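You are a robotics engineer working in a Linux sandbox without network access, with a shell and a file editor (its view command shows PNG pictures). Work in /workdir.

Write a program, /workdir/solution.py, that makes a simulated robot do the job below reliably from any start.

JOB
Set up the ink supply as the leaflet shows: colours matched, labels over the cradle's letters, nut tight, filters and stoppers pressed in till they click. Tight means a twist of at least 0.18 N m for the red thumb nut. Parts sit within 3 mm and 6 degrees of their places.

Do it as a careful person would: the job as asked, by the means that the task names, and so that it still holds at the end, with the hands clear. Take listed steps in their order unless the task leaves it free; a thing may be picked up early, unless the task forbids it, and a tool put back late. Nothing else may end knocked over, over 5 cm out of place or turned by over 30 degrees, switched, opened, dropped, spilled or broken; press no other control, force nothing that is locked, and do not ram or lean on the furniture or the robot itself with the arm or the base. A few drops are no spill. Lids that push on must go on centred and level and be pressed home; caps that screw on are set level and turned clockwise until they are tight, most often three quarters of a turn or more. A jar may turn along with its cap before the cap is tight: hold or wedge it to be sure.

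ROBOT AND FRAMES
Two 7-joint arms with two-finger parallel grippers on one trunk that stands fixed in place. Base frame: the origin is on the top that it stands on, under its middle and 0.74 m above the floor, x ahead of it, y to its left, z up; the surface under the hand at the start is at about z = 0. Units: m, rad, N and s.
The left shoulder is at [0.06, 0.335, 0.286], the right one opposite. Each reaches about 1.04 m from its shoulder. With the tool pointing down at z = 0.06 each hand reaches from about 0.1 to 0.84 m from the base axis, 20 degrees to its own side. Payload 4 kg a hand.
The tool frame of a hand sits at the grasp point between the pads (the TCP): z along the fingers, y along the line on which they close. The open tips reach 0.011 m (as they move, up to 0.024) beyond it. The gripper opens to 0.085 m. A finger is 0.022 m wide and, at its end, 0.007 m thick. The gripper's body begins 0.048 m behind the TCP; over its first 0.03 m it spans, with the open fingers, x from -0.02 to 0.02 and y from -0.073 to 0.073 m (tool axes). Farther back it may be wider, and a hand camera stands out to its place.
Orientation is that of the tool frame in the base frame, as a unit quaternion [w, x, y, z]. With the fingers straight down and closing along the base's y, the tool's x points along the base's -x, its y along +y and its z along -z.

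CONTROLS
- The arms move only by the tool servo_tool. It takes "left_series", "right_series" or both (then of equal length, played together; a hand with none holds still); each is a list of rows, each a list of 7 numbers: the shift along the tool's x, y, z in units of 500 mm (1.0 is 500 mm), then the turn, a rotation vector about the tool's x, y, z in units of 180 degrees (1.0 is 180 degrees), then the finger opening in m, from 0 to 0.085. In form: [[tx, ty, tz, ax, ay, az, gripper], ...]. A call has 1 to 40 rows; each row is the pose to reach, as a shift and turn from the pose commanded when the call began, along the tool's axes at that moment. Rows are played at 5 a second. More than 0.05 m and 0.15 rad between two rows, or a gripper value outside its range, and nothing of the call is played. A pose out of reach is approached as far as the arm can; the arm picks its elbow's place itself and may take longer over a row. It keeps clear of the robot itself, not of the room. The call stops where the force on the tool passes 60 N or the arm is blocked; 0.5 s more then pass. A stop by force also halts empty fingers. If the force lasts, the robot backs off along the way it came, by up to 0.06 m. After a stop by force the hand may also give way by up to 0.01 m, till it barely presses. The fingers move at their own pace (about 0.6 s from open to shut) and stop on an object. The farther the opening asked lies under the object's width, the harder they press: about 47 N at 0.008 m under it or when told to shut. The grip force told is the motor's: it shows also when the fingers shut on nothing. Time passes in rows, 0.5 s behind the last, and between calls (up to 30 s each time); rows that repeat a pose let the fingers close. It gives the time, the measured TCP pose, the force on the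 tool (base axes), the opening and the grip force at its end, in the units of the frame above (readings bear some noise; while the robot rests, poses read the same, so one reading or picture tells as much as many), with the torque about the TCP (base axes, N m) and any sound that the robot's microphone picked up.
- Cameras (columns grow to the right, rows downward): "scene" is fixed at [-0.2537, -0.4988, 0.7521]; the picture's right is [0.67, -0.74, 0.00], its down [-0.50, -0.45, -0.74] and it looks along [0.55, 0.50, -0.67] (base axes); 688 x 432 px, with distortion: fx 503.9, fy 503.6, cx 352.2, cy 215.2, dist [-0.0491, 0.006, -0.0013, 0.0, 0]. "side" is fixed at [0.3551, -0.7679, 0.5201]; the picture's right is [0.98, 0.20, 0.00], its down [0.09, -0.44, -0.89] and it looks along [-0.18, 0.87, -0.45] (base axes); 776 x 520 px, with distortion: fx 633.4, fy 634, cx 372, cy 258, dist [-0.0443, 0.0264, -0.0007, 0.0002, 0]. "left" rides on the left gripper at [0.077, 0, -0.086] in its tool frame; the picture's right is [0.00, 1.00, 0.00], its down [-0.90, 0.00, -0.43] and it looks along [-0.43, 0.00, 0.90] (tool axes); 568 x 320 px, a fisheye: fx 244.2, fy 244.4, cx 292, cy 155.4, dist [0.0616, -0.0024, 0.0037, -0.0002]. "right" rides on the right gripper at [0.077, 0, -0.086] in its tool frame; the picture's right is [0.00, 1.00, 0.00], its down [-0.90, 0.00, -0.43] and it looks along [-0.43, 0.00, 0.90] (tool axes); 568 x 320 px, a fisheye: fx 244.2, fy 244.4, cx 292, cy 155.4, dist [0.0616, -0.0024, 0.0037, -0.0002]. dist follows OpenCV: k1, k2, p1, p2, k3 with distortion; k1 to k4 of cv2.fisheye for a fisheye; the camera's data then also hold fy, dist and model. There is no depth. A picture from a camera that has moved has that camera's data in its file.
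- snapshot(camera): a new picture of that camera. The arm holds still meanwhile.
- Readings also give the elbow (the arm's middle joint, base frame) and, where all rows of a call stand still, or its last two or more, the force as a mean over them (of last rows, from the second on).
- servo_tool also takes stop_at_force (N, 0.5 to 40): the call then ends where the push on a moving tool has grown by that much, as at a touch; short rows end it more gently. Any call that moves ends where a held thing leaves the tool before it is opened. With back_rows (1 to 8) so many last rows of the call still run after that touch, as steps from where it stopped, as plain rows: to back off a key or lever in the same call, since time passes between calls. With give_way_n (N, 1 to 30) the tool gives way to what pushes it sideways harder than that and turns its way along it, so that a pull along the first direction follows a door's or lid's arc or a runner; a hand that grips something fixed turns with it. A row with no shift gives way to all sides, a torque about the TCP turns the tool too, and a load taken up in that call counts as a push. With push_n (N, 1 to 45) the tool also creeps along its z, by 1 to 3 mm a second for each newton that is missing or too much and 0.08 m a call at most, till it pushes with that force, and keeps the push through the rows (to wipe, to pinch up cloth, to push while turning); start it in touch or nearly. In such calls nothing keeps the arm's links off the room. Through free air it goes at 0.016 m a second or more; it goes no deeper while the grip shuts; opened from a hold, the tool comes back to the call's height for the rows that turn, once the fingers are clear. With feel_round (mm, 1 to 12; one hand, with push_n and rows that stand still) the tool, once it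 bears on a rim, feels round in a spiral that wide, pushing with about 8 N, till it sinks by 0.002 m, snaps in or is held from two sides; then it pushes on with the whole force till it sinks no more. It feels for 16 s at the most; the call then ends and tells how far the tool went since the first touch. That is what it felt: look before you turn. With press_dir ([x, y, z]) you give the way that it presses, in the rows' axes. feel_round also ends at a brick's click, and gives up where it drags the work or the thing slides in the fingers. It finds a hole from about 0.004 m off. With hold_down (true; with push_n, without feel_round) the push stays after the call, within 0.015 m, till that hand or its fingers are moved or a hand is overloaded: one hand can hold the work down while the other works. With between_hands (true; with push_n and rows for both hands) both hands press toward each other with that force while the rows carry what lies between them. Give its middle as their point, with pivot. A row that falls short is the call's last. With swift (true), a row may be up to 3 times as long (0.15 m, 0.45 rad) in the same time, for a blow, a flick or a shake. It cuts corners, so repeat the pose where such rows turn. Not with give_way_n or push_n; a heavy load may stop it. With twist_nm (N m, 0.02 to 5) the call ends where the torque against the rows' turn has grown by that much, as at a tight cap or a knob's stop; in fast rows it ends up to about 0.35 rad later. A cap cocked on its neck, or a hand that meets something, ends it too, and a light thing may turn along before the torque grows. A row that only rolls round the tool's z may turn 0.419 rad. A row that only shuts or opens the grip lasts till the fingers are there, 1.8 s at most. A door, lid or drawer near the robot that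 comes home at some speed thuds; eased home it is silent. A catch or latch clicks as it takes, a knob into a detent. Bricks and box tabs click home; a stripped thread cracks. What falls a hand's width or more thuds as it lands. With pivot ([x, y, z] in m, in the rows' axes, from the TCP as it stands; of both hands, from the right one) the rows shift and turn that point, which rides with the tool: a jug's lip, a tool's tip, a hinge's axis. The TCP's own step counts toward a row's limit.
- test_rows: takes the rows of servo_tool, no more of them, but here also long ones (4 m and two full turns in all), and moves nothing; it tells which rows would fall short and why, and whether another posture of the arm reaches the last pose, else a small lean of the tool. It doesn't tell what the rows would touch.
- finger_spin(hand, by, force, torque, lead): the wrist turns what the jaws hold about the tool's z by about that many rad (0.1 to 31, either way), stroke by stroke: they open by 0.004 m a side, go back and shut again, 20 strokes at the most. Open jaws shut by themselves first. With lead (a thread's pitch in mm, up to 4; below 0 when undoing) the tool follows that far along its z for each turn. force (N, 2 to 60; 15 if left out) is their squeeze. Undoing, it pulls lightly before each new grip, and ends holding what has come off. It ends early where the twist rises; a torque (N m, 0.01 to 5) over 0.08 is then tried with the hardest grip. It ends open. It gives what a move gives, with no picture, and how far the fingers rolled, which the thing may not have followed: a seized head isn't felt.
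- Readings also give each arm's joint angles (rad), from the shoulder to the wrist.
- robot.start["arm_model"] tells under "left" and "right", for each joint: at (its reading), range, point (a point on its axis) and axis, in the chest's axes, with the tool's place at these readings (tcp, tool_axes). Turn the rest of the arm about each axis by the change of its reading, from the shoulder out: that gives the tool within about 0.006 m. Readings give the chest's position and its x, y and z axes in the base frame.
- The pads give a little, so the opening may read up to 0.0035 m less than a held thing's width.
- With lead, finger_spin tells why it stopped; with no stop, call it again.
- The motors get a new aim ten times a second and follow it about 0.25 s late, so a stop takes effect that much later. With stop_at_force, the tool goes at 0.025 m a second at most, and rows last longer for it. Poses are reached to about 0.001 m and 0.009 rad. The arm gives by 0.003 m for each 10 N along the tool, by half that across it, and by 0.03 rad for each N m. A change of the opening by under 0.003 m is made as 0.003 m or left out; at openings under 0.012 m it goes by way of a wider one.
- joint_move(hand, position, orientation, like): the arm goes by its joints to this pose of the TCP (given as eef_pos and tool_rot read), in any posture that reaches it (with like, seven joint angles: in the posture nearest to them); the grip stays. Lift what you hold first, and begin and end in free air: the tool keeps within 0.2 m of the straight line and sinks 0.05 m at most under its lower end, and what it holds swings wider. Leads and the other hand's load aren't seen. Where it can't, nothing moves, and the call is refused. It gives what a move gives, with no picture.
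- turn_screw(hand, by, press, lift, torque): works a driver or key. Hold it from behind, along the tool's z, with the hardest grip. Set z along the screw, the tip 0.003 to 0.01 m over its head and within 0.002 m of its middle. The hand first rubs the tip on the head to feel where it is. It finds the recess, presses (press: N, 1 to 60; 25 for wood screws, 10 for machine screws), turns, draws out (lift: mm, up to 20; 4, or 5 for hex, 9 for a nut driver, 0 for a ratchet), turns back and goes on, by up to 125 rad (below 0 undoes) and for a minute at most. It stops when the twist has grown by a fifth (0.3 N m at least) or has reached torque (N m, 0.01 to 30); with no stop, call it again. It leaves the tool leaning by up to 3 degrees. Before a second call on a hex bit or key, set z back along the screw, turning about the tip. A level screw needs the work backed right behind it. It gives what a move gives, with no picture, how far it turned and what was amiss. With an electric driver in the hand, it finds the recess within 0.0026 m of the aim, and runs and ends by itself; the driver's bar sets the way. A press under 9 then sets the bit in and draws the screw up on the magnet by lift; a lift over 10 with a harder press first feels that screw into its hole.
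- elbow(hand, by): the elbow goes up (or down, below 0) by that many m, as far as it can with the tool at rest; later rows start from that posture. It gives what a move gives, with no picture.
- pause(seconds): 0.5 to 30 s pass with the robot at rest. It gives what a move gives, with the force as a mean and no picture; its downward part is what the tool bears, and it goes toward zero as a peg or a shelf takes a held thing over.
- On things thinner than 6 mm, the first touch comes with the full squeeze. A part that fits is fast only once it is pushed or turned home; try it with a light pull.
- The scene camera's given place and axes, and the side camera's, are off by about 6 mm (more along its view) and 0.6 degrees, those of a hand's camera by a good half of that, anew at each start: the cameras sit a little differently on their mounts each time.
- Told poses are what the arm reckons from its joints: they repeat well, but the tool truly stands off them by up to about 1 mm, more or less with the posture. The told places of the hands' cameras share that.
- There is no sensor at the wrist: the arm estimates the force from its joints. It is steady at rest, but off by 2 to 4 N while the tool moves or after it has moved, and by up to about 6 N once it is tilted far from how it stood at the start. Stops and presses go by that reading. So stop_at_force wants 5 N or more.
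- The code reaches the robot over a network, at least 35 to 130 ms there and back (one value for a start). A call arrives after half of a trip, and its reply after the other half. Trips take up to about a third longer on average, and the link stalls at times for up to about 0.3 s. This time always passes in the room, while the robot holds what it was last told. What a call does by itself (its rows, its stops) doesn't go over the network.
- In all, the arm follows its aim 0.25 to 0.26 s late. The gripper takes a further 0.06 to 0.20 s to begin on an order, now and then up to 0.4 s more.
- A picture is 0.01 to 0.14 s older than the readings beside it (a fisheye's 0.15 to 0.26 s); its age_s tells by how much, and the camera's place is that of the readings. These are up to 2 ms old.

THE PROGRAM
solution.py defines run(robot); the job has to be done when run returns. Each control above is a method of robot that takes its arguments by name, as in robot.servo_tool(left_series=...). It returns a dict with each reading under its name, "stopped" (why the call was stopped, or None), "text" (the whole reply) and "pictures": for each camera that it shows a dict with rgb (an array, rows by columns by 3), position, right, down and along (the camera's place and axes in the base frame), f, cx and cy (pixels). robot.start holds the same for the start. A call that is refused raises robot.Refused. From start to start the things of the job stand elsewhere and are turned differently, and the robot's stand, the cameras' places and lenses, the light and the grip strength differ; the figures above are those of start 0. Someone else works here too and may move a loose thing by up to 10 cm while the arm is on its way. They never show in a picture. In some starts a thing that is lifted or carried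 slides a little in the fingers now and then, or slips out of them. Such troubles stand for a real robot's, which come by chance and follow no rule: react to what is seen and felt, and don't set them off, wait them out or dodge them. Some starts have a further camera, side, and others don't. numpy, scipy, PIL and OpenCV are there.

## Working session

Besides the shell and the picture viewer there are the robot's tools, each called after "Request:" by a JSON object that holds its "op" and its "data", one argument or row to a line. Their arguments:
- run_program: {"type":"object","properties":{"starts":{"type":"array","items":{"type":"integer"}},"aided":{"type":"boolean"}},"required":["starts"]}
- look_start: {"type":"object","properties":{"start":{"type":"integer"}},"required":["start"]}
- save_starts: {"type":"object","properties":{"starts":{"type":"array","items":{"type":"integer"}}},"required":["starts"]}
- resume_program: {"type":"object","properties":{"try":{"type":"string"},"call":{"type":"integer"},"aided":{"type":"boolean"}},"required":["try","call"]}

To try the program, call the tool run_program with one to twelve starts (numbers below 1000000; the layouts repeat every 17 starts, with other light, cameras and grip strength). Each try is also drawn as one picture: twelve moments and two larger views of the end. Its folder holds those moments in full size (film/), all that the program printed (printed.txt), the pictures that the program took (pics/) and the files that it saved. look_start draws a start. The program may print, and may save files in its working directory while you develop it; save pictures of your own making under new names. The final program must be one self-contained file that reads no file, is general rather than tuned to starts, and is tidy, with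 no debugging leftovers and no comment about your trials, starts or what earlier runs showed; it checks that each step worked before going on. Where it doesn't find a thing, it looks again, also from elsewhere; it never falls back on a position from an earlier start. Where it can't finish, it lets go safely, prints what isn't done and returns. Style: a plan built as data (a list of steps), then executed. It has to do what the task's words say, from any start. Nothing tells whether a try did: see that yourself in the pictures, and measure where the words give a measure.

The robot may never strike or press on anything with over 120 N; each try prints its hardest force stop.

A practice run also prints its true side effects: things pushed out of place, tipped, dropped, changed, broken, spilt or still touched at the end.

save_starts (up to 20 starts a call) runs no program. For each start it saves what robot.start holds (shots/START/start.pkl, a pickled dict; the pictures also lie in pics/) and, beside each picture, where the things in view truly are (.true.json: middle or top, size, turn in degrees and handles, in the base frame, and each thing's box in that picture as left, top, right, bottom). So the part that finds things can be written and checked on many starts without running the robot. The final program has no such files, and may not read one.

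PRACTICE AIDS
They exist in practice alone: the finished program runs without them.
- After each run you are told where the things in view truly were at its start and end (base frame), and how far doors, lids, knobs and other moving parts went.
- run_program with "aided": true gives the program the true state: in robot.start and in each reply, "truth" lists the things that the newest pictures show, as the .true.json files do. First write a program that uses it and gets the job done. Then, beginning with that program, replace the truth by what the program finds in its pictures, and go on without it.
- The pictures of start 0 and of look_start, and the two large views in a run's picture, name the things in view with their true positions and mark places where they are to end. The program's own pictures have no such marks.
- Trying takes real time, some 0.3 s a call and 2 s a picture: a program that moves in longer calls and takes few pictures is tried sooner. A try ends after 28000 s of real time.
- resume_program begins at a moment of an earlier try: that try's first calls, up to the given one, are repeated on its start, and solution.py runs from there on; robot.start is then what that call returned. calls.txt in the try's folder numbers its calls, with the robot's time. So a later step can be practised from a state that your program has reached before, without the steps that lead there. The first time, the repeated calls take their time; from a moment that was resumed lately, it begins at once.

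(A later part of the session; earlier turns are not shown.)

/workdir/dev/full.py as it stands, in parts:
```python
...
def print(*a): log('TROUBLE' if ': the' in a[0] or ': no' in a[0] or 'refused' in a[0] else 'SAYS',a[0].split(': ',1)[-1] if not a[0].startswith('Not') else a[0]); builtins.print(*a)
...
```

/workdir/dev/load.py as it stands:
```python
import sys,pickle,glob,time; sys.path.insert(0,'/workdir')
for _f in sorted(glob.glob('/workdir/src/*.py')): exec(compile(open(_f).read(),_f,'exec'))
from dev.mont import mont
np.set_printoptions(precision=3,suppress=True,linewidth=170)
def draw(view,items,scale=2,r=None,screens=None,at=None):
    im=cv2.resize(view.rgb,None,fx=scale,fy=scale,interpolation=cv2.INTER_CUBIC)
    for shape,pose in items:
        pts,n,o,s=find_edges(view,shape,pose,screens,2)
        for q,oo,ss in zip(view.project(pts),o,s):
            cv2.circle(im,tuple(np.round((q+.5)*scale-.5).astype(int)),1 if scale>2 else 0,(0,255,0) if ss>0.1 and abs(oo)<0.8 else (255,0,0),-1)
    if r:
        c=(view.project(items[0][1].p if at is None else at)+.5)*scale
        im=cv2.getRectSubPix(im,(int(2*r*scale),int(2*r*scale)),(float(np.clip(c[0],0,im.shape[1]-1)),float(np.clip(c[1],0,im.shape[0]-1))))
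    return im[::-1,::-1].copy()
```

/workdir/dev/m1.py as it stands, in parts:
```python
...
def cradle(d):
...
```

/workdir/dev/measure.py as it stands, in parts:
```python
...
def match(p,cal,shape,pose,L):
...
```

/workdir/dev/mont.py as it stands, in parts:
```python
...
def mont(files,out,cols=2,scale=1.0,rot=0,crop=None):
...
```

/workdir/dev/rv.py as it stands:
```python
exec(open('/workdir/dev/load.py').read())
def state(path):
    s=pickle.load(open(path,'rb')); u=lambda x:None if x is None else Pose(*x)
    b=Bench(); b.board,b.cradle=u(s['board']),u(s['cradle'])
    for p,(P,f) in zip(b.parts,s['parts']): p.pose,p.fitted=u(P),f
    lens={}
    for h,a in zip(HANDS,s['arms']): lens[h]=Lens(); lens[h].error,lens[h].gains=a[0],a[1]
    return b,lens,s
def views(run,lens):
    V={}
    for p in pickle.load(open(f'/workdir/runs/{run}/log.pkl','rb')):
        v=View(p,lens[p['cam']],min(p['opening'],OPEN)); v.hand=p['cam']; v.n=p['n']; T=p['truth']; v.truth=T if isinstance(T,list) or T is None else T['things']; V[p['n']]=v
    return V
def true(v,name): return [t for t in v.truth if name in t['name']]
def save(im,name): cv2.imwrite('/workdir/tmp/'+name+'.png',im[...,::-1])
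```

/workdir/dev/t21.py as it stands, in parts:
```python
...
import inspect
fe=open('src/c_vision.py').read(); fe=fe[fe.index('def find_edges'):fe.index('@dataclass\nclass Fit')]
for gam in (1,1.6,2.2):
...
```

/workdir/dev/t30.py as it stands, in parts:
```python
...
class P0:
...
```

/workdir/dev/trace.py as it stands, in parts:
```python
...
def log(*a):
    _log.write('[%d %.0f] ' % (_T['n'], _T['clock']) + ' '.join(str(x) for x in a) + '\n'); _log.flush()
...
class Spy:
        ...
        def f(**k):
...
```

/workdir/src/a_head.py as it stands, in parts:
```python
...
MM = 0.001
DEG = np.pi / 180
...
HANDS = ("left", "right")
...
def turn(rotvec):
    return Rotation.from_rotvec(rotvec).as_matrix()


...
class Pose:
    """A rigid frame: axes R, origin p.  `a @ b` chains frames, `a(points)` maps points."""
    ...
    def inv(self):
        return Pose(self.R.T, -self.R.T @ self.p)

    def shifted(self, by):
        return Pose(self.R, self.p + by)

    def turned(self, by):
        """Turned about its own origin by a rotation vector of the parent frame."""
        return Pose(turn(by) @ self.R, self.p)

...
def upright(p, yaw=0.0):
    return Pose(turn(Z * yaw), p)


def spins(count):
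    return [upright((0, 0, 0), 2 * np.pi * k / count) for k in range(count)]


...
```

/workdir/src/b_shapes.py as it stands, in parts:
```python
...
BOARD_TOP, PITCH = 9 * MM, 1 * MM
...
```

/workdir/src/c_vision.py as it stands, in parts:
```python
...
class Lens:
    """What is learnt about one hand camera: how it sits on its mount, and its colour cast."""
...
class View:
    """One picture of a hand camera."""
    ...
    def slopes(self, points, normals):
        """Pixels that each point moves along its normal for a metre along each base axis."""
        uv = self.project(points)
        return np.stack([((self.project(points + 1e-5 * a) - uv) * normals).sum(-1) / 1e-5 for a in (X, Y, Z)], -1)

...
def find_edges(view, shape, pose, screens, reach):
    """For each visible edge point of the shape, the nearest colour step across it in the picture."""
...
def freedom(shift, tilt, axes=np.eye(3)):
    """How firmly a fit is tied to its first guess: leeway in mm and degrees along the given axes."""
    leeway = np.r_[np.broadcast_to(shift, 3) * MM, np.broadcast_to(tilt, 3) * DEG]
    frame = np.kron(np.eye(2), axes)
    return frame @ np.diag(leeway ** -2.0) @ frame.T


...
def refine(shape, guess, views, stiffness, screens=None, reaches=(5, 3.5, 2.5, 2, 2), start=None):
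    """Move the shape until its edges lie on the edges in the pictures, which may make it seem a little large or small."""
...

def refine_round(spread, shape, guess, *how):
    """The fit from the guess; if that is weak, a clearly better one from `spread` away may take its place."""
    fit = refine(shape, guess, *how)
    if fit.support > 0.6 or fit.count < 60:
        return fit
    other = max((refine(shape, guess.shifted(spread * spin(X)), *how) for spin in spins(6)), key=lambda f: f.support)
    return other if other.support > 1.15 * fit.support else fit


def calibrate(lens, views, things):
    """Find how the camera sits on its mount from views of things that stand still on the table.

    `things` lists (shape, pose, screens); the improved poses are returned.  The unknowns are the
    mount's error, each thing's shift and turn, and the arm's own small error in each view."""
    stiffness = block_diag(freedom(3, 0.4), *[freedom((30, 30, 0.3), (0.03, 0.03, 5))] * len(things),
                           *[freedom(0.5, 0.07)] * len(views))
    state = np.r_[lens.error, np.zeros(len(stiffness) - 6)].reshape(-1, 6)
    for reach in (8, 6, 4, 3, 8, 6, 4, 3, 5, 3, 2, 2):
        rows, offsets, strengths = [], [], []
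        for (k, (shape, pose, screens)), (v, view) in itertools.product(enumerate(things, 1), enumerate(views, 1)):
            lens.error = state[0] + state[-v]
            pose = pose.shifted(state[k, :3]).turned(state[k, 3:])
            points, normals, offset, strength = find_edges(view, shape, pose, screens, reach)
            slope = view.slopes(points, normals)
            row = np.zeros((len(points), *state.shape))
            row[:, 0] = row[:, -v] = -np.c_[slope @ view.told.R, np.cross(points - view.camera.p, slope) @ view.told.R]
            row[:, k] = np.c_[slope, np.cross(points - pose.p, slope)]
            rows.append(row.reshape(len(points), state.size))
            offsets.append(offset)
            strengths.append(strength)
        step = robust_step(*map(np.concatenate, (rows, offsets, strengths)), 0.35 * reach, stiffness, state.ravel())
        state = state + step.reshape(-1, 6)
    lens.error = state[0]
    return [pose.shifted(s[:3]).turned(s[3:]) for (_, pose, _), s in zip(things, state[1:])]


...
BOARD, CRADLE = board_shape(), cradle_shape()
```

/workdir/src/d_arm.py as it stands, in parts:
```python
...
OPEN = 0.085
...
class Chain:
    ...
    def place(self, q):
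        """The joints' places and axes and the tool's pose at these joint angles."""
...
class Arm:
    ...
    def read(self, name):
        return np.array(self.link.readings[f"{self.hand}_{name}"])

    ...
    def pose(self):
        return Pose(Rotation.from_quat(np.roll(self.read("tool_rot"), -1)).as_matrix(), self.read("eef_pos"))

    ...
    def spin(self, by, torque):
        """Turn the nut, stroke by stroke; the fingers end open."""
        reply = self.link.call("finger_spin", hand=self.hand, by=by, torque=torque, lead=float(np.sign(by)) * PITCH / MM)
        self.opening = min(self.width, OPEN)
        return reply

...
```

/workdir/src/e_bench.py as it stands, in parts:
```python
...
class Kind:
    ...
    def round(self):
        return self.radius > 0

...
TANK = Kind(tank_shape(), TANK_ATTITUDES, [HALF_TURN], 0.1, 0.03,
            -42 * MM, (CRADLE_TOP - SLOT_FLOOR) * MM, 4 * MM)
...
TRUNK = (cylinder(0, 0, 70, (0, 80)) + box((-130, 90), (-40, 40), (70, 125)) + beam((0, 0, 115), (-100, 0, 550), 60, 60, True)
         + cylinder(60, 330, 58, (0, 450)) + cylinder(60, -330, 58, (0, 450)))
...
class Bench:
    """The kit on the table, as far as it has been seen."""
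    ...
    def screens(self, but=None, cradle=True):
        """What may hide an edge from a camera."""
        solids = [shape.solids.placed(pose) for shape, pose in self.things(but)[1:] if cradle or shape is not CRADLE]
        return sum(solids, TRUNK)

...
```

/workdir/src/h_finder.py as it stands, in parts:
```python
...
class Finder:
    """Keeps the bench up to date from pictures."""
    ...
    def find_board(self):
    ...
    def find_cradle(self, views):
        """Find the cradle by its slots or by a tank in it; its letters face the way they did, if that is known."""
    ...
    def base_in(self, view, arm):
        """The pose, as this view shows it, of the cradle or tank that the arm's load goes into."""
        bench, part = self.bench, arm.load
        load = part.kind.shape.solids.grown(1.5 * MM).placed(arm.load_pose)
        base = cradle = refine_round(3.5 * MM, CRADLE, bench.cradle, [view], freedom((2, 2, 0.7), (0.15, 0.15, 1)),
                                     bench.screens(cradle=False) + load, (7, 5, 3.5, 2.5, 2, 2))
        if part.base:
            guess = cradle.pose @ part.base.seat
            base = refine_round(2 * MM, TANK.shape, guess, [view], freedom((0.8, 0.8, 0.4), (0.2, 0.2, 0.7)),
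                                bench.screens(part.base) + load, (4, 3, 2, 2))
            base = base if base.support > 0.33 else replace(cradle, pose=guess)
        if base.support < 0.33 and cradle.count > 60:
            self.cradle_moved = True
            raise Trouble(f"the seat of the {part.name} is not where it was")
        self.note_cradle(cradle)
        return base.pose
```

```bash
cd /workdir && ls runs/029_start63/pics | head -12; ls runs/029_start63/pics | wc -l; cat $(ls runs/029_start63/pics/*.json | sed -n 6p) | head -c 700; echo; grep -E "snap" runs/029_start63/log.txt | head -20 | tr '\n' ' '; for r in runs/02[789]*; do echo $r $(grep -E " lens " $r/log.txt | cut -d' ' -f4-30 | sed -E 's/cradle.*//' | tr '\n' ' '); done
```

```text
000_left.json
000_left.png
000_right.json
000_right.png
000_scene.json
000_scene.png
000_side.json
000_side.png
007_left.json
007_left.png
014_right.json
014_right.png
206
{"position": [0.3301, -0.2993, 0.5203], "right": [-0.0002, -1.0, 0.0028], "down": [-0.983, 0.0007, 0.1836], "along": [-0.1836, -0.0027, -0.983], "f": 244.2, "cx": 292.0, "cy": 155.4, "fy": 244.4, "dist": [0.0616, -0.0024, 0.0037, -0.0002], "model": "fisheye", "age_s": 0.238}
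[5 20]   snap left #0 [10 32]   snap right #1 [15 50]   snap left #2 [17 52]   snap left #3 [20 70]   snap left #4 [22 73]   snap left #5 [28 88]   snap right #6 [30 91]   snap right #7 [32 97]   snap right #8 [34 99]   snap right #9 [38 114]   snap right #10 [42 120]   snap right #11 [50 138]   snap left #12 [52 140]   snap left #13 [56 148]   snap left #14 [60 155]   snap left #15 [68 204]   snap right #16 [70 206]   snap right #17 [72 209]   snap right #18 [74 211]   snap right #19 runs/027_start34 right 4 [-1.84 -2.45 -3.58] [-0.07 0.01 0.15] left 4 [ 0.09 2. -6.34] [0.13 0.28 0.02]
runs/027_start35 right 4 [ 1.5 -0.07 3.61] [-0.1 -0.06 -0.16] left 4 [ 1.43 1.22 -4.52] [-0.27 -0.32 0.19]
runs/027_start36 right 4 [-1.65 1. -2.1 ] [-0.13 0.4 -2.16] left 4 [-0.35 -2.86 -1.62] [-0.14 0.24 0.09]
runs/027_start38 right 4 [ 0.67 0.65 -2.11] [-0.15 0.33 0.31] left 4 [-1.64 2.84 1.68] [-0.24 0.03 0.17]
runs/027_start39 right 4 [ 1.04 -0.4 0.73] [0.09 0.36 0.58] left 4 [ 0.43 2.86 -5.53] [0.02 0.05 0.26]
runs/027_start40 right 4 [-0.44 0.73 -1.8 ] [ 0.19 -0.15 0.48] left 4 [-0.05 2.64 -1.31] [-0.36 -0.11 -0.08]
runs/027_start41 right 4 [-1.21 -0.04 -2.08] [-0.47 0.1 0.07] left 4 [-0.5 2.98 -7.35] [-0.48 -0.09 -0.17]
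runs/027_start42 right 4 [ 0.48 0.9 -4.96] [-0.06 -0.11 -0.18] left 4 [ 0.1 3.75 -6.87] [-0.43 0.24 0. ]
runs/027_start43 right 4 [ 0.78 0.81 -0.06] [-0.2 -0.32 0.26] left 4 [ 1.92 -1.72 -5.76] [-0.06 -0.06 0.29]
runs/027_start44 right 4 [-1.95 0.02 0.3 ] [ 0.25 -0.06 0.28] left 4 [ 0.88 -0.17 -4.54] [-0.51 -0.06 0.27]
runs/028_start34 right 4 [-1.93 -2.33 -3.15] [-0.01 -0.01 0.23] left 4 [ 0.19 2.07 -6.26] [0.12 0.25 0.09]
runs/028_start35 right 4 [1.43 0.31 2.82] [-0.11 -0.18 -0.06] left 4 [ 1.39 1.15 -4.49] [-0.27 -0.32 0.19]
runs/028_start36 right 4 [-3.31 1.12 -1.17] [-0.04 -0.02 -0.39] left 4 [-0.43 -2.59 -1.6 ] [-0.09 0.28 -0.03]
runs/028_start38 right 4 [ 0.46 1.17 -1.72] [-0.07 0.27 0.54] left 4 [-1.32 3.31 2.09] [-0.22 -0.04 0.35]
runs/028_start39 right 4 [-0.09 -0.78 0.79] [0.15 0.3 0.46] left 4 [ 0.34 2.94 -5.66] [0.08 0.08 0.17]
runs/028_start40 right 4 [-0.9 0.82 -1.26] [ 0.21 -0.07 0.29] left 4 [-0.02 2.57 -1.43] [-0.37 -0.09 -0.12]
runs/028_start41 right 4 [-1.41 0.06 -1.5 ] [-0.42 0.16 -0.13] left 4 [-0.49 2.94 -7.43] [-0.5 -0.12 -0.14]
runs/028_start42 right 4 [ 0.48 0.98 -4.6 ] [-0.03 -0.1 -0.21] left 4 [ 0. 3.86 -6.84] [-0.41 0.27 -0.06]
runs/028_start43 right 4 [0.31 0.99 0.11] [-0.2 -0.23 0.02] left 4 [ 1.8 -1.76 -5.77] [-0.1 -0.04 0.26]
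runs/028_start44 right 4 [-2.4 -1.57 -0.31] [0.32 0.09 0.01] left 4 [ 0.84 -0.11 -4.51] [-0.51 -0.06 0.27]
runs/029_start55 right 4 [-1.55 3.05 -3.07] [0.15 0.02 0.13] left 4 [ 0.41 -1.87 3.6 ] [-0.2 -0.06 0.04]
runs/029_start56 right 4 [1.34 0.43 1.09] [-0.22 -0.16 0.4 ] left 4 [ 3.02 -0.15 0.18] [ 0.26 -0.16 -0.18]
runs/029_start61 right 4 [-1.11 -3.66 0.17] [-0.24 0.2 0.02] left 4 [ 1.33 -1.98 0.65] [-0.21 0.12 0.09]
runs/029_start62 right 4 [ 2.91 1.61 -1.8 ] [-0.23 -0.76 0.06] left 4 [-2.84 -0.58 -7.68] [-0.52 -0.14 0.04]
runs/029_start63 right 4 [-5.11 -0.77 -8.21] [-0.03 0.57 0.12] left 4 [-2.13 1.61 0.13] [0.42 0.07 0.26]
runs/029_start64 right 4 [-2.87 -1.91 -1.54] [ 0.09 -0.29 -0.04] left 4 [ 2.43 3.65 -5.7 ] [-0.3 -0.13 0.17]
runs/029_start65 right 4 [ 1.08 -3.16 -3.01] [-0.53 -0.05 0.08] left 4 [-1.31 1.35 0.93] [ 0.29 0. -0.28]
runs/029_start66 right 4 [-0.78 -1.19 -0.42] [-0.18 0.09 0.11] left 4 [-1.21 4.74 1.07] [ 0.07 -0.27 0.04]
runs/029_start67 right 4 [-2.01 3.07 2.94] [-0.14 0.34 0.05] left 4 [ 0.79 -0.24 2.92] [-0.21 0.4 0.32]
```

```bash
cd /workdir && export OMP_NUM_THREADS=1; cat >> dev/rv.py <<'EOF'
import json,re,os
_views=views
def views(run,lens,upto=10**9):
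    """from log.pkl, or else from the pics folder"""
    if os.path.exists(f'/workdir/runs/{run}/log.pkl'): return _views(run,lens)
    files=[f for f in sorted(glob.glob(f'/workdir/runs/{run}/pics/*.json'),key=lambda f:int(os.path.basename(f).split('_')[0])) if not os.path.basename(f).startswith('000') and 'true' not in f]
    V={}; w={'l':85.,'r':85.}; k=0
    for l in open(f'/workdir/runs/{run}/log.txt'):
        m=re.match(r'\[(\d+) \d+\] +(servo|joint|finge) ([lr]).* w ([0-9.]+)',l)
        if m: w[m[3]]=float(m[4])
        m=re.match(r'\[(\d+) \d+\] +snap (\w+)',l)
        if m and int(m[1])<=upto and k<len(files):
            assert m[2] in files[k],(l,files[k]); p=json.load(open(files[k])); p['rgb']=cv2.imread(files[k][:-4]+'png')[...,::-1]; k+=1
            v=View(p,lens[m[2]],min(w[m[2][0]]/1000,OPEN)); v.hand=m[2]; v.n=int(m[1]); v.truth=None; V[v.n]=v
    return V
def truth0(layout):
    out=[]
    for l in open('/workdir/truth_all.txt').read().split('-- ')[1:][layout].split('\n')[1:]:
        w=l.split()
        if w and 'box' not in l: out.append(dict(name=' '.join(w[:-5]),centre=np.array(w[-5:-2],float),yaw=float(w[-2]),tilt=float(w[-1])))
    return out
EOF
cat > dev/t50.py <<'EOF'
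import sys; A=sys.argv[1:]; sys.argv[1:]=[]
exec(open('/workdir/dev/t30.py').read())
run=A[0]; L={h:Lens() for h in HANDS}; V=views(run,L,60); b=Bench(); vs=list(V.values())
order=re.findall(r'\[(\d+) \d+\] lens (\w+) (\d+)',open(f'runs/{run}/log.txt').read())
n0=[v.n for v in vs if v.n<=int(order[0][0])][-int(order[0][2])]; sw=[v for v in vs[2:] if v.n<n0]
f0=find_board(vs[:2]); f=find_board(sw); print('board',f0.pose.p,f0.pose.yaw/DEG,f0.support,f and (f.pose.p,f.pose.yaw/DEG,f.support)); b.board=(f or f0).pose
F=Finder(P0,b); F.find_cradle(sw); print('cradle',b.cradle.p,b.cradle.yaw/DEG)
ims=[]
for n,h,k in order:
    vv=[v for v in vs[2:] if v.hand==h and v.n<=int(n)]
    things=[(CRADLE,b.cradle,b.screens(cradle=False)),(BOARD,b.board,b.screens())]
    r=calibrate(L[h],vv,things); b.cradle,b.board=(upright((*p.p[:2],z),p.yaw) for p,z in zip(r,(BOARD_TOP,0)))
    print(h,L[h].error*np.r_[[1000]*3,[1/DEG]*3],b.cradle.p,b.board.p,b.board.yaw/DEG)
    ims+=[draw(v,[(CRADLE,b.cradle),(BOARD,b.board)],1,screens=TRUNK) for v in vv]
mont(ims,'/workdir/tmp/a.png',3,1)
EOF
python3 dev/t50.py 029_start63
```

```text
board [0.262 0.053 0.   ] 0.2487765207210965 0.5665219787922566 (array([0.267, 0.048, 0.   ]), np.float64(0.15385535101844838), 0.5432668845466188)
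cradle [0.209 0.024 0.009] 47.35218471832914
right [-5.111 -0.767 -8.215 -0.034  0.575  0.123] [0.21  0.03  0.009] [0.266 0.042 0.   ] -0.22808456920131162
left [-2.13   1.613  0.133  0.42   0.072  0.264] [0.21  0.032 0.009] [0.266 0.045 0.   ] 0.016027845921398696
```

View /workdir/tmp/a.png

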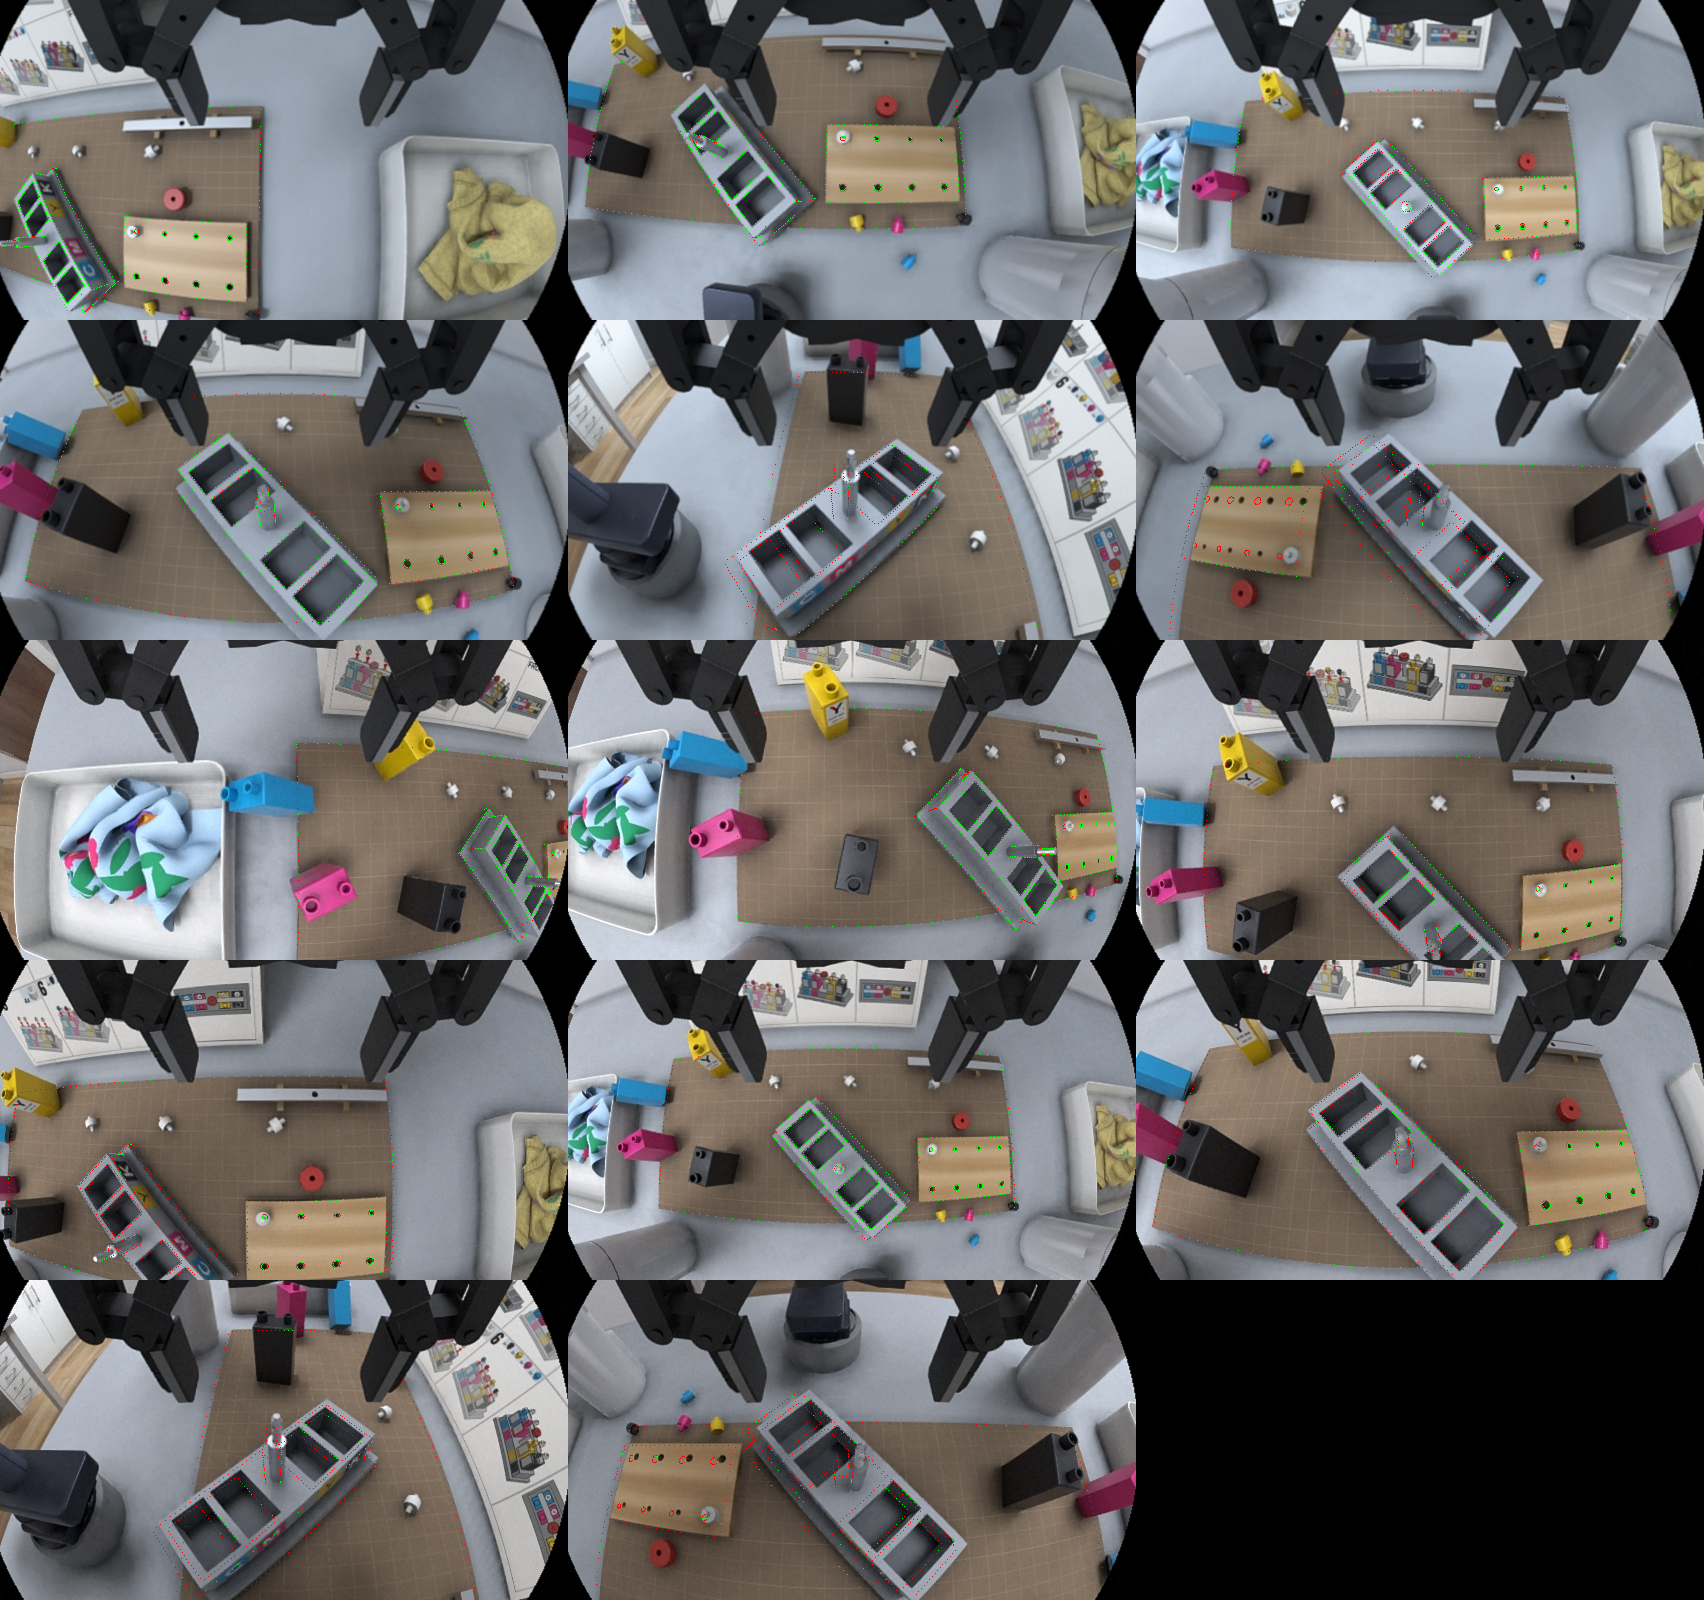

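```bash
cd /workdir && export OMP_NUM_THREADS=1; cp -r src tmp/src_029; python3 - <<'EOF'
from dev.sub import sub
sub('c_vision.py','''def refine_round(spread, shape, guess, *how):
    """The fit from the guess; if that is weak, a clearly better one from `spread` away may take its place."""
    fit = refine(shape, guess, *how)
    if fit.support > 0.6 or fit.count < 60:
        return fit
    other = max((refine(shape, guess.shifted(spread * spin(X)), *how) for spin in spins(6)), key=lambda f: f.support)
    return other if other.support > 1.15 * fit.support else fit
''','''def refine_round(spread, rings, shape, guess, *how):
    """The fit from the guess; while it is weak, a clearly better one from rings of starts round it takes its place."""
    fit = refine(shape, guess, *how)
    for ring in range(1, rings + 1):
        if fit.support < 0.62 and fit.count > 60:
            others = [refine(shape, guess.shifted(ring * spread * spin(X)), *how) for spin in spins(6 * ring)]
            fit = max([fit] + [other for other in others if other.support > 1.15 * fit.support], key=lambda f: f.support)
    return fit
''',
'''    for reach in (8, 6, 4, 3, 8, 6, 4, 3, 5, 3, 2, 2):
        rows, offsets, strengths = [], [], []
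        for (k, (shape, pose, screens)), (v, view) in itertools.product(enumerate(things, 1), enumerate(views, 1)):
            lens.error = state[0] + state[-v]
            pose = pose.shifted(state[k, :3]).turned(state[k, 3:])
            points, normals, offset, strength = find_edges(view, shape, pose, screens, reach)
            slope = view.slopes(points, normals)
''','''    for rings, reach, scale in ((3, 2, 12), (1, 2, 4), (0, 5, 2), (0, 3, 1), (0, 2, 0.7), (0, 2, 0.7)):
        rows, offsets, strengths = [], [], []
        for (k, (shape, pose, screens)), (v, view) in itertools.product(enumerate(things, 1), enumerate(views, 1)):
            lens.error = state[0] + state[-v]
            seen = pose = pose.shifted(state[k, :3]).turned(state[k, 3:])
            if rings:       # at first the views disagree widely, so each has to find the thing by itself
                seen = refine_round(6 * MM, rings, shape, pose, [view], freedom(8, (0.5, 0.5, 3)), screens, (8, 6, 4, 3, 2)).pose
            points, normals, offset, strength = find_edges(view, shape, seen, screens, reach)
            slope = view.slopes(points, normals)
            offset = offset + (slope * (points - (pose @ seen.inv())(points))).sum(1)
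''','''(rows, offsets, strengths)), 0.35 * reach, stiffness, state.ravel())''','''(rows, offsets, strengths)), scale, stiffness, state.ravel())''')
sub('h_finder.py','refine_round(3.5 * MM, CRADLE','refine_round(3.5 * MM, 1, CRADLE','refine_round(2 * MM, TANK.shape','refine_round(2 * MM, 1, TANK.shape')
EOF
cat > dev/t51.py <<'EOF'
import sys; A=sys.argv[1:]; sys.argv[1:]=[]
exec(open('/workdir/dev/t30.py').read())
sig=float(A[0]); U=np.r_[[1000]*3,[1/DEG]*3]
for run in A[1:]:
    L={h:Lens() for h in HANDS}; V=views(run,L,70); b=Bench(); vs=list(V.values()); st=int(run.split('start')[1]); T=[t for t in truth0(st%17) if 'cradle' in t['name']][0]
    rng=np.random.default_rng(st); extra={h:rng.normal(size=6)*[3,3,3,.3,.3,.3]/U*sig for h in HANDS}
    for v in vs: v.told=v.told@Pose(turn(extra[v.hand][3:]),extra[v.hand][:3]).inv()
    order=re.findall(r'\[(\d+) \d+\] lens (\w+) (\d+)',open(f'runs/{run}/log.txt').read())
    n0=[v.n for v in vs if v.n<=int(order[0][0])][-int(order[0][2])]; sw=[v for v in vs[2:] if v.n<n0]
    f0=find_board(vs[:2]); f=find_board(sw); b.board=(f or f0).pose
    F=Finder(P0,b); F.find_cradle(sw); err=lambda:'%s %.1f'%(((b.cradle.p-T['centre'])[:2]*1000).round(1),(b.cradle.yaw/DEG-T['yaw']+90)%180-90); print(run,'first',err())
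    for n,h,k in order:
        vv=[v for v in vs[2:] if v.hand==h and v.n<=int(n)]; t0=time.time()
        things=[(CRADLE,b.cradle,b.screens(cradle=False)),(BOARD,b.board,b.screens())]
        r=calibrate(L[h],vv,things); b.cradle,b.board=(upright((*p.p[:2],z),p.yaw) for p,z in zip(r,(BOARD_TOP,0))); dt=time.time()-t0
        fits=[refine(CRADLE,b.cradle,[v],freedom(.7,.1),TRUNK,(2,2)) for v in vv[-4:]]
        print('  ',h[0],(L[h].error*U).round(1),'less extra',((L[h].error-extra[h])*U).round(1) if sig else '',err(),' '.join('%.2f'%f.support for f in fits),'%.0fs'%dt,flush=True)
EOF
(timeout 570 python3 dev/t51.py 0 029_start63 029_start62 029_start55 029_start64 029_start67 > tmp/o1 2>&1 & timeout 570 python3 dev/t51.py 1 029_start63 029_start62 029_start55 029_start64 029_start67 > tmp/o2 2>&1; wait; cat tmp/o1 tmp/o2)
```

```text
029_start63 first [  0.1 -12.7] 5.4
   r [ 3.6 -1.2 -8.6 -0.2  0.6 -0.1] less extra  [-0.   1.2] 0.2 0.89 0.86 0.79 0.86 1s
   l [ 2.8 -0.2  0.2  0.3 -0.1  0.2] less extra  [-0.5  0.3] 0.2 0.89 0.84 0.83 0.84 1s
029_start62 first [-3.8 -1.5] 0.4
   r [ 2.9  1.6 -1.8 -0.2 -0.8  0.1] less extra  [-1.2 -0.2] 0.4 0.94 0.88 0.87 0.82 1s
   l [-2.9 -0.6 -7.7 -0.5 -0.1  0. ] less extra  [ 0.4 -0.1] 0.4 0.86 0.83 0.79 0.84 0s
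029_start55 first [ 0.1 -0.3] -0.1
   r [-1.5  3.  -3.1  0.1  0.   0.1] less extra  [-0.7  1. ] -0.2 0.90 0.81 0.86 0.78 0s
   l [ 0.4 -1.9  3.6 -0.2 -0.1  0. ] less extra  [-0.3 -0. ] -0.2 0.94 0.80 0.87 0.80 1s
029_start64 first [1.3 5.7] -0.5
   r [-4.3 -2.1 -1.3  0.1 -0.2 -0. ] less extra  [-1.2  0.4] -0.5 0.84 0.83 0.84 0.80 1s
   l [ 2.4  3.6 -5.7 -0.3 -0.1  0.2] less extra  [ 0.1 -0.1] -0.8 0.87 0.89 0.83 0.86 0s
029_start67 first [-3.5 -0.4] -0.2
   r [-2.   3.1  2.9 -0.1  0.3  0.1] less extra  [ 0.6 -0.3] -0.3 0.86 0.84 0.80 0.83 1s
   l [ 0.8 -0.2  2.9 -0.2  0.4  0.3] less extra  [-0.6  0.7] -0.3 0.82 0.81 0.80 0.83 0s
029_start63 first [  7.7 -18.3] 2.9
   r [ 6.3  0.4 -4.7  0.7  1.   0.4] less extra [ 2.1 -0.2 -8.3 -0.1  0.7 -0. ] [1.  0.3] 0.1 0.89 0.86 0.79 0.46 2s
   l [ 4.9  6.7 -4.7  0.3  0.3  0.5] less extra [ 2.8 -0.3  0.3  0.3 -0.   0.2] [-0.5  0.3] 0.3 0.89 0.84 0.83 0.84 1s
029_start62 first [2.4 1.7] 0.4
   r [ 2.2 -4.6 -5.3 -0.3 -1.1 -0.1] less extra [ 2.9  1.6 -1.7 -0.2 -0.8  0.1] [-1.2 -0.2] 0.4 0.94 0.88 0.87 0.82 1s
   l [-5.8 -5.  -9.1 -0.6 -0.4 -0. ] less extra [-2.8 -0.5 -7.7 -0.5 -0.1  0.1] [ 0.4 -0.1] 0.4 0.86 0.83 0.79 0.84 1s
029_start55 first [ 1.5 -3.1] 0.5
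   r [ 2.9 -0.5 -0.4  0.7  0.2  0.6] less extra [-1.6  3.  -2.8  0.1  0.1  0.1] [-0.7  1.1] -0.1 0.90 0.81 0.86 0.78 1s
   l [  2.9 -10.8   2.7   0.2  -0.4   0.1] less extra [ 0.4 -1.8  3.6 -0.2 -0.1  0. ] [-0.3 -0. ] -0.2 0.94 0.80 0.87 0.80 2s
029_start64 first [0.3 8.8] -0.6
   r [-7.2 -2.2 -2.2 -0.  -0.1 -0.3] less extra [-4.2 -2.1 -1.3  0.1 -0.2  0. ] [-1.2  0.4] -0.5 0.84 0.83 0.84 0.80 1s
   l [  0.8   3.1 -10.   -0.1   0.3   0.5] less extra [ 2.4  3.7 -5.7 -0.3 -0.1  0.1] [ 0.1 -0.1] -0.8 0.87 0.89 0.83 0.86 0s
029_start67 first [-3.5 -0.8] -0.3
   r [-0.5  4.8  0.2  0.1  0.2 -0. ] less extra [-2.   2.8  3.5 -0.1  0.4  0.1] [ 0.6 -0.2] -0.3 0.86 0.85 0.80 0.84 1s
   l [-0.6 -0.2  2.6 -0.3  0.7  0.7] less extra [ 1.1 -0.2  2.9 -0.2  0.3  0.4] [-0.5  0.7] -0.4 0.82 0.81 0.80 0.83 0s
```

```bash
cd /workdir && export OMP_NUM_THREADS=1; python3 - <<'EOF'
from dev.sub import sub
sub('c_vision.py','((3, 2, 12), (1, 2, 4), (0, 5, 2), (0, 3, 1), (0, 2, 0.7), (0, 2, 0.7))','[(3, 2, 12), (2, 2, 12), (2, 2, 5), (1, 2, 3), (0, 5, 2), (0, 3, 1), (0, 2, 0.7), (0, 2, 0.7)]')
EOF
R1="029_start63 029_start56 029_start61 029_start65 029_start66 028_start34 028_start35 028_start36"; R2="028_start38 028_start39 028_start40 028_start41 028_start42 028_start43 028_start44"
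(timeout 570 python3 dev/t51.py 1.3 $R1 > tmp/o1 2>&1 & timeout 570 python3 dev/t51.py 1.3 $R2 > tmp/o2 2>&1; wait; cat tmp/o1 tmp/o2 | sed -E 's/^   ([lr]) \[[^]]*\] less extra/\1/' | paste - - - | tr -s ' ' | cut -c1-220)
```

```text
029_start63 first [ 6.3 -22.3] 1.9	r [ 3.4 -1.1 -8.5 -0.2 0.6 -0.1] [-0.1 1.3] 0.2 0.89 0.86 0.79 0.86 3s	l [ 2.8 -0.3 0.3 0.3 -0. 0.2] [-0.5 0.3] 0.3 0.89 0.84 0.83 0.84 2s
029_start56 first [-0.5 3. ] 0.7	r [ 4.2 0.6 1.4 -0.2 -0.3 0.3] [0.5 0.2] -0.2 0.86 0.84 0.81 0.81 2s	l [ 3. -0.1 0.1 0.3 -0.2 -0.2] [ 0.6 -0.3] -0.2 0.87 0.86 0.79 0.81 1s
029_start61 first [11. -0.7] -0.1	r [-1.2 -3.8 0.6 -0.3 0.2 0. ] [-0.4 0.8] -0.1 0.91 0.89 0.87 0.87 4s	l [ 1.2 -1.9 0.6 -0.2 0.2 -0. ] [0. 0.6] 0.4 0.90 0.86 0.87 0.87 0s
029_start65 first [ 0.2 -3.1] 3.6	r [ 1.1 -3. -3.5 -0.5 -0.1 0.1] [ 0. -0.4] 0.1 0.86 0.85 0.85 0.86 2s	l [-1.2 1.4 0.9 0.3 -0. -0.2] [0.5 1.2] -0.2 0.87 0.87 0.81 0.85 1s
029_start66 first [-3.7 -0.5] 0.1	r [-0.8 -1.1 -0.7 -0.2 0.1 0.1] [0.3 1.7] 0.1 0.91 0.91 0.87 0.88 2s	l [-1.1 4.8 1. 0.1 -0.3 0.1] [-0. 0.3] -0.4 0.90 0.87 0.87 0.78 1s
028_start34 first [ 3.6 -2.3] 0.2	r [-1.9 -2.3 -3.4 -0. -0. 0.2] [-0.7 0.1] -0.2 0.94 0.88 0.81 0.87 1s	l [ 0.2 2.1 -6.3 0.1 0.2 0.1] [ 0.2 -0.1] -0.1 0.91 0.87 0.81 0.83 1s
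028_start35 first [1.1 6.2] -0.7	r [ 1.5 0.1 3.4 -0.1 -0.2 -0. ] [-0.9 -1. ] -0.3 0.96 0.89 0.90 0.89 2s	l [ 1.5 1.1 -4.5 -0.3 -0.4 0.3] [0.7 0.2] -0.6 0.87 0.86 0.84 0.80 1s
028_start36 first [-1. 2.5] -0.3	r [-3.6 1.3 -1. -0. 0. -0.3] [-1.3 1.5] 0.0 0.92 0.89 0.87 0.87 1s	l [-0.3 -2.6 -1.6 -0.1 0.2 0. ] [ 0.1 -0.4] -0.0 0.88 0.85 0.83 0.84 1s
028_start38 first [-6.3 -4.5] 0.6	r [ 0.5 1.3 -2.1 -0.1 0.2 0.5] [ 0.5 -0.1] -0.1 0.93 0.83 0.88 0.85 1s	l [-2.5 3.6 2.5 -0.2 -0.1 0.3] [-0.6 0.6] -0.1 0.91 0.84 0.88 0.79 1s
028_start39 first [-6. -4.3] 0.0	r [ 0.9 -0.4 1.1 0.1 0.3 0.6] [0.9 0.8] -0.2 0.89 0.85 0.84 0.81 1s	l [ 0.4 2.9 -5.7 0.1 0.1 0.2] [-0.5 0.5] -0.1 0.88 0.87 0.82 0.83 1s
028_start40 first [-6.8 1.1] 0.5	r [-0.9 0.8 -1.3 0.2 -0.1 0.3] [-0.6 -0.6] 0.2 0.91 0.87 0.84 0.87 2s	l [ 0.1 2.6 -1.4 -0.4 -0.1 -0. ] [0.4 0.1] -0.0 0.92 0.85 0.88 0.86 1s
028_start41 first [-0.6 -2.1] -0.1	r [-1.4 0.1 -1.5 -0.4 0.2 -0.1] [ 0.8 -0.1] -0.2 0.89 0.84 0.86 0.77 1s	l [-0.6 2.9 -7.4 -0.5 -0. -0.3] [-0.7 0.9] -0.4 0.81 0.78 0.79 0.84 1s
028_start42 first [ 0.6 -1.4] 0.1	r [ 0.4 0.9 -4.3 -0. -0.1 -0.2] [1.4 1. ] -0.0 0.93 0.89 0.88 0.88 1s	l [ 0.2 3.9 -6.9 -0.4 0.3 -0. ] [-0.7 0.7] 0.1 0.94 0.85 0.89 0.85 0s
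028_start43 first [-1.1 -1.2] -0.0	r [ 0.3 0.8 0.6 -0.2 -0.2 0. ] [-0.9 0.6] -0.0 0.83 0.85 0.80 0.85 1s	l [ 0.2 -3.8 -6.3 -0.1 0.1 0.2] [ 0.9 -0. ] 0.3 0.87 0.84 0.83 0.82 1s
028_start44 first [6.2 3.7] 0.0	r [-3. -1.7 -0.7 0.3 0.1 -0. ] [0.2 1.4] 0.0 0.91 0.88 0.87 0.88 2s	l [ 0.7 -0.1 -4.5 -0.5 -0. 0.2] [0.5 0.2] -0.5 0.87 0.84 0.85 0.83 1s
```

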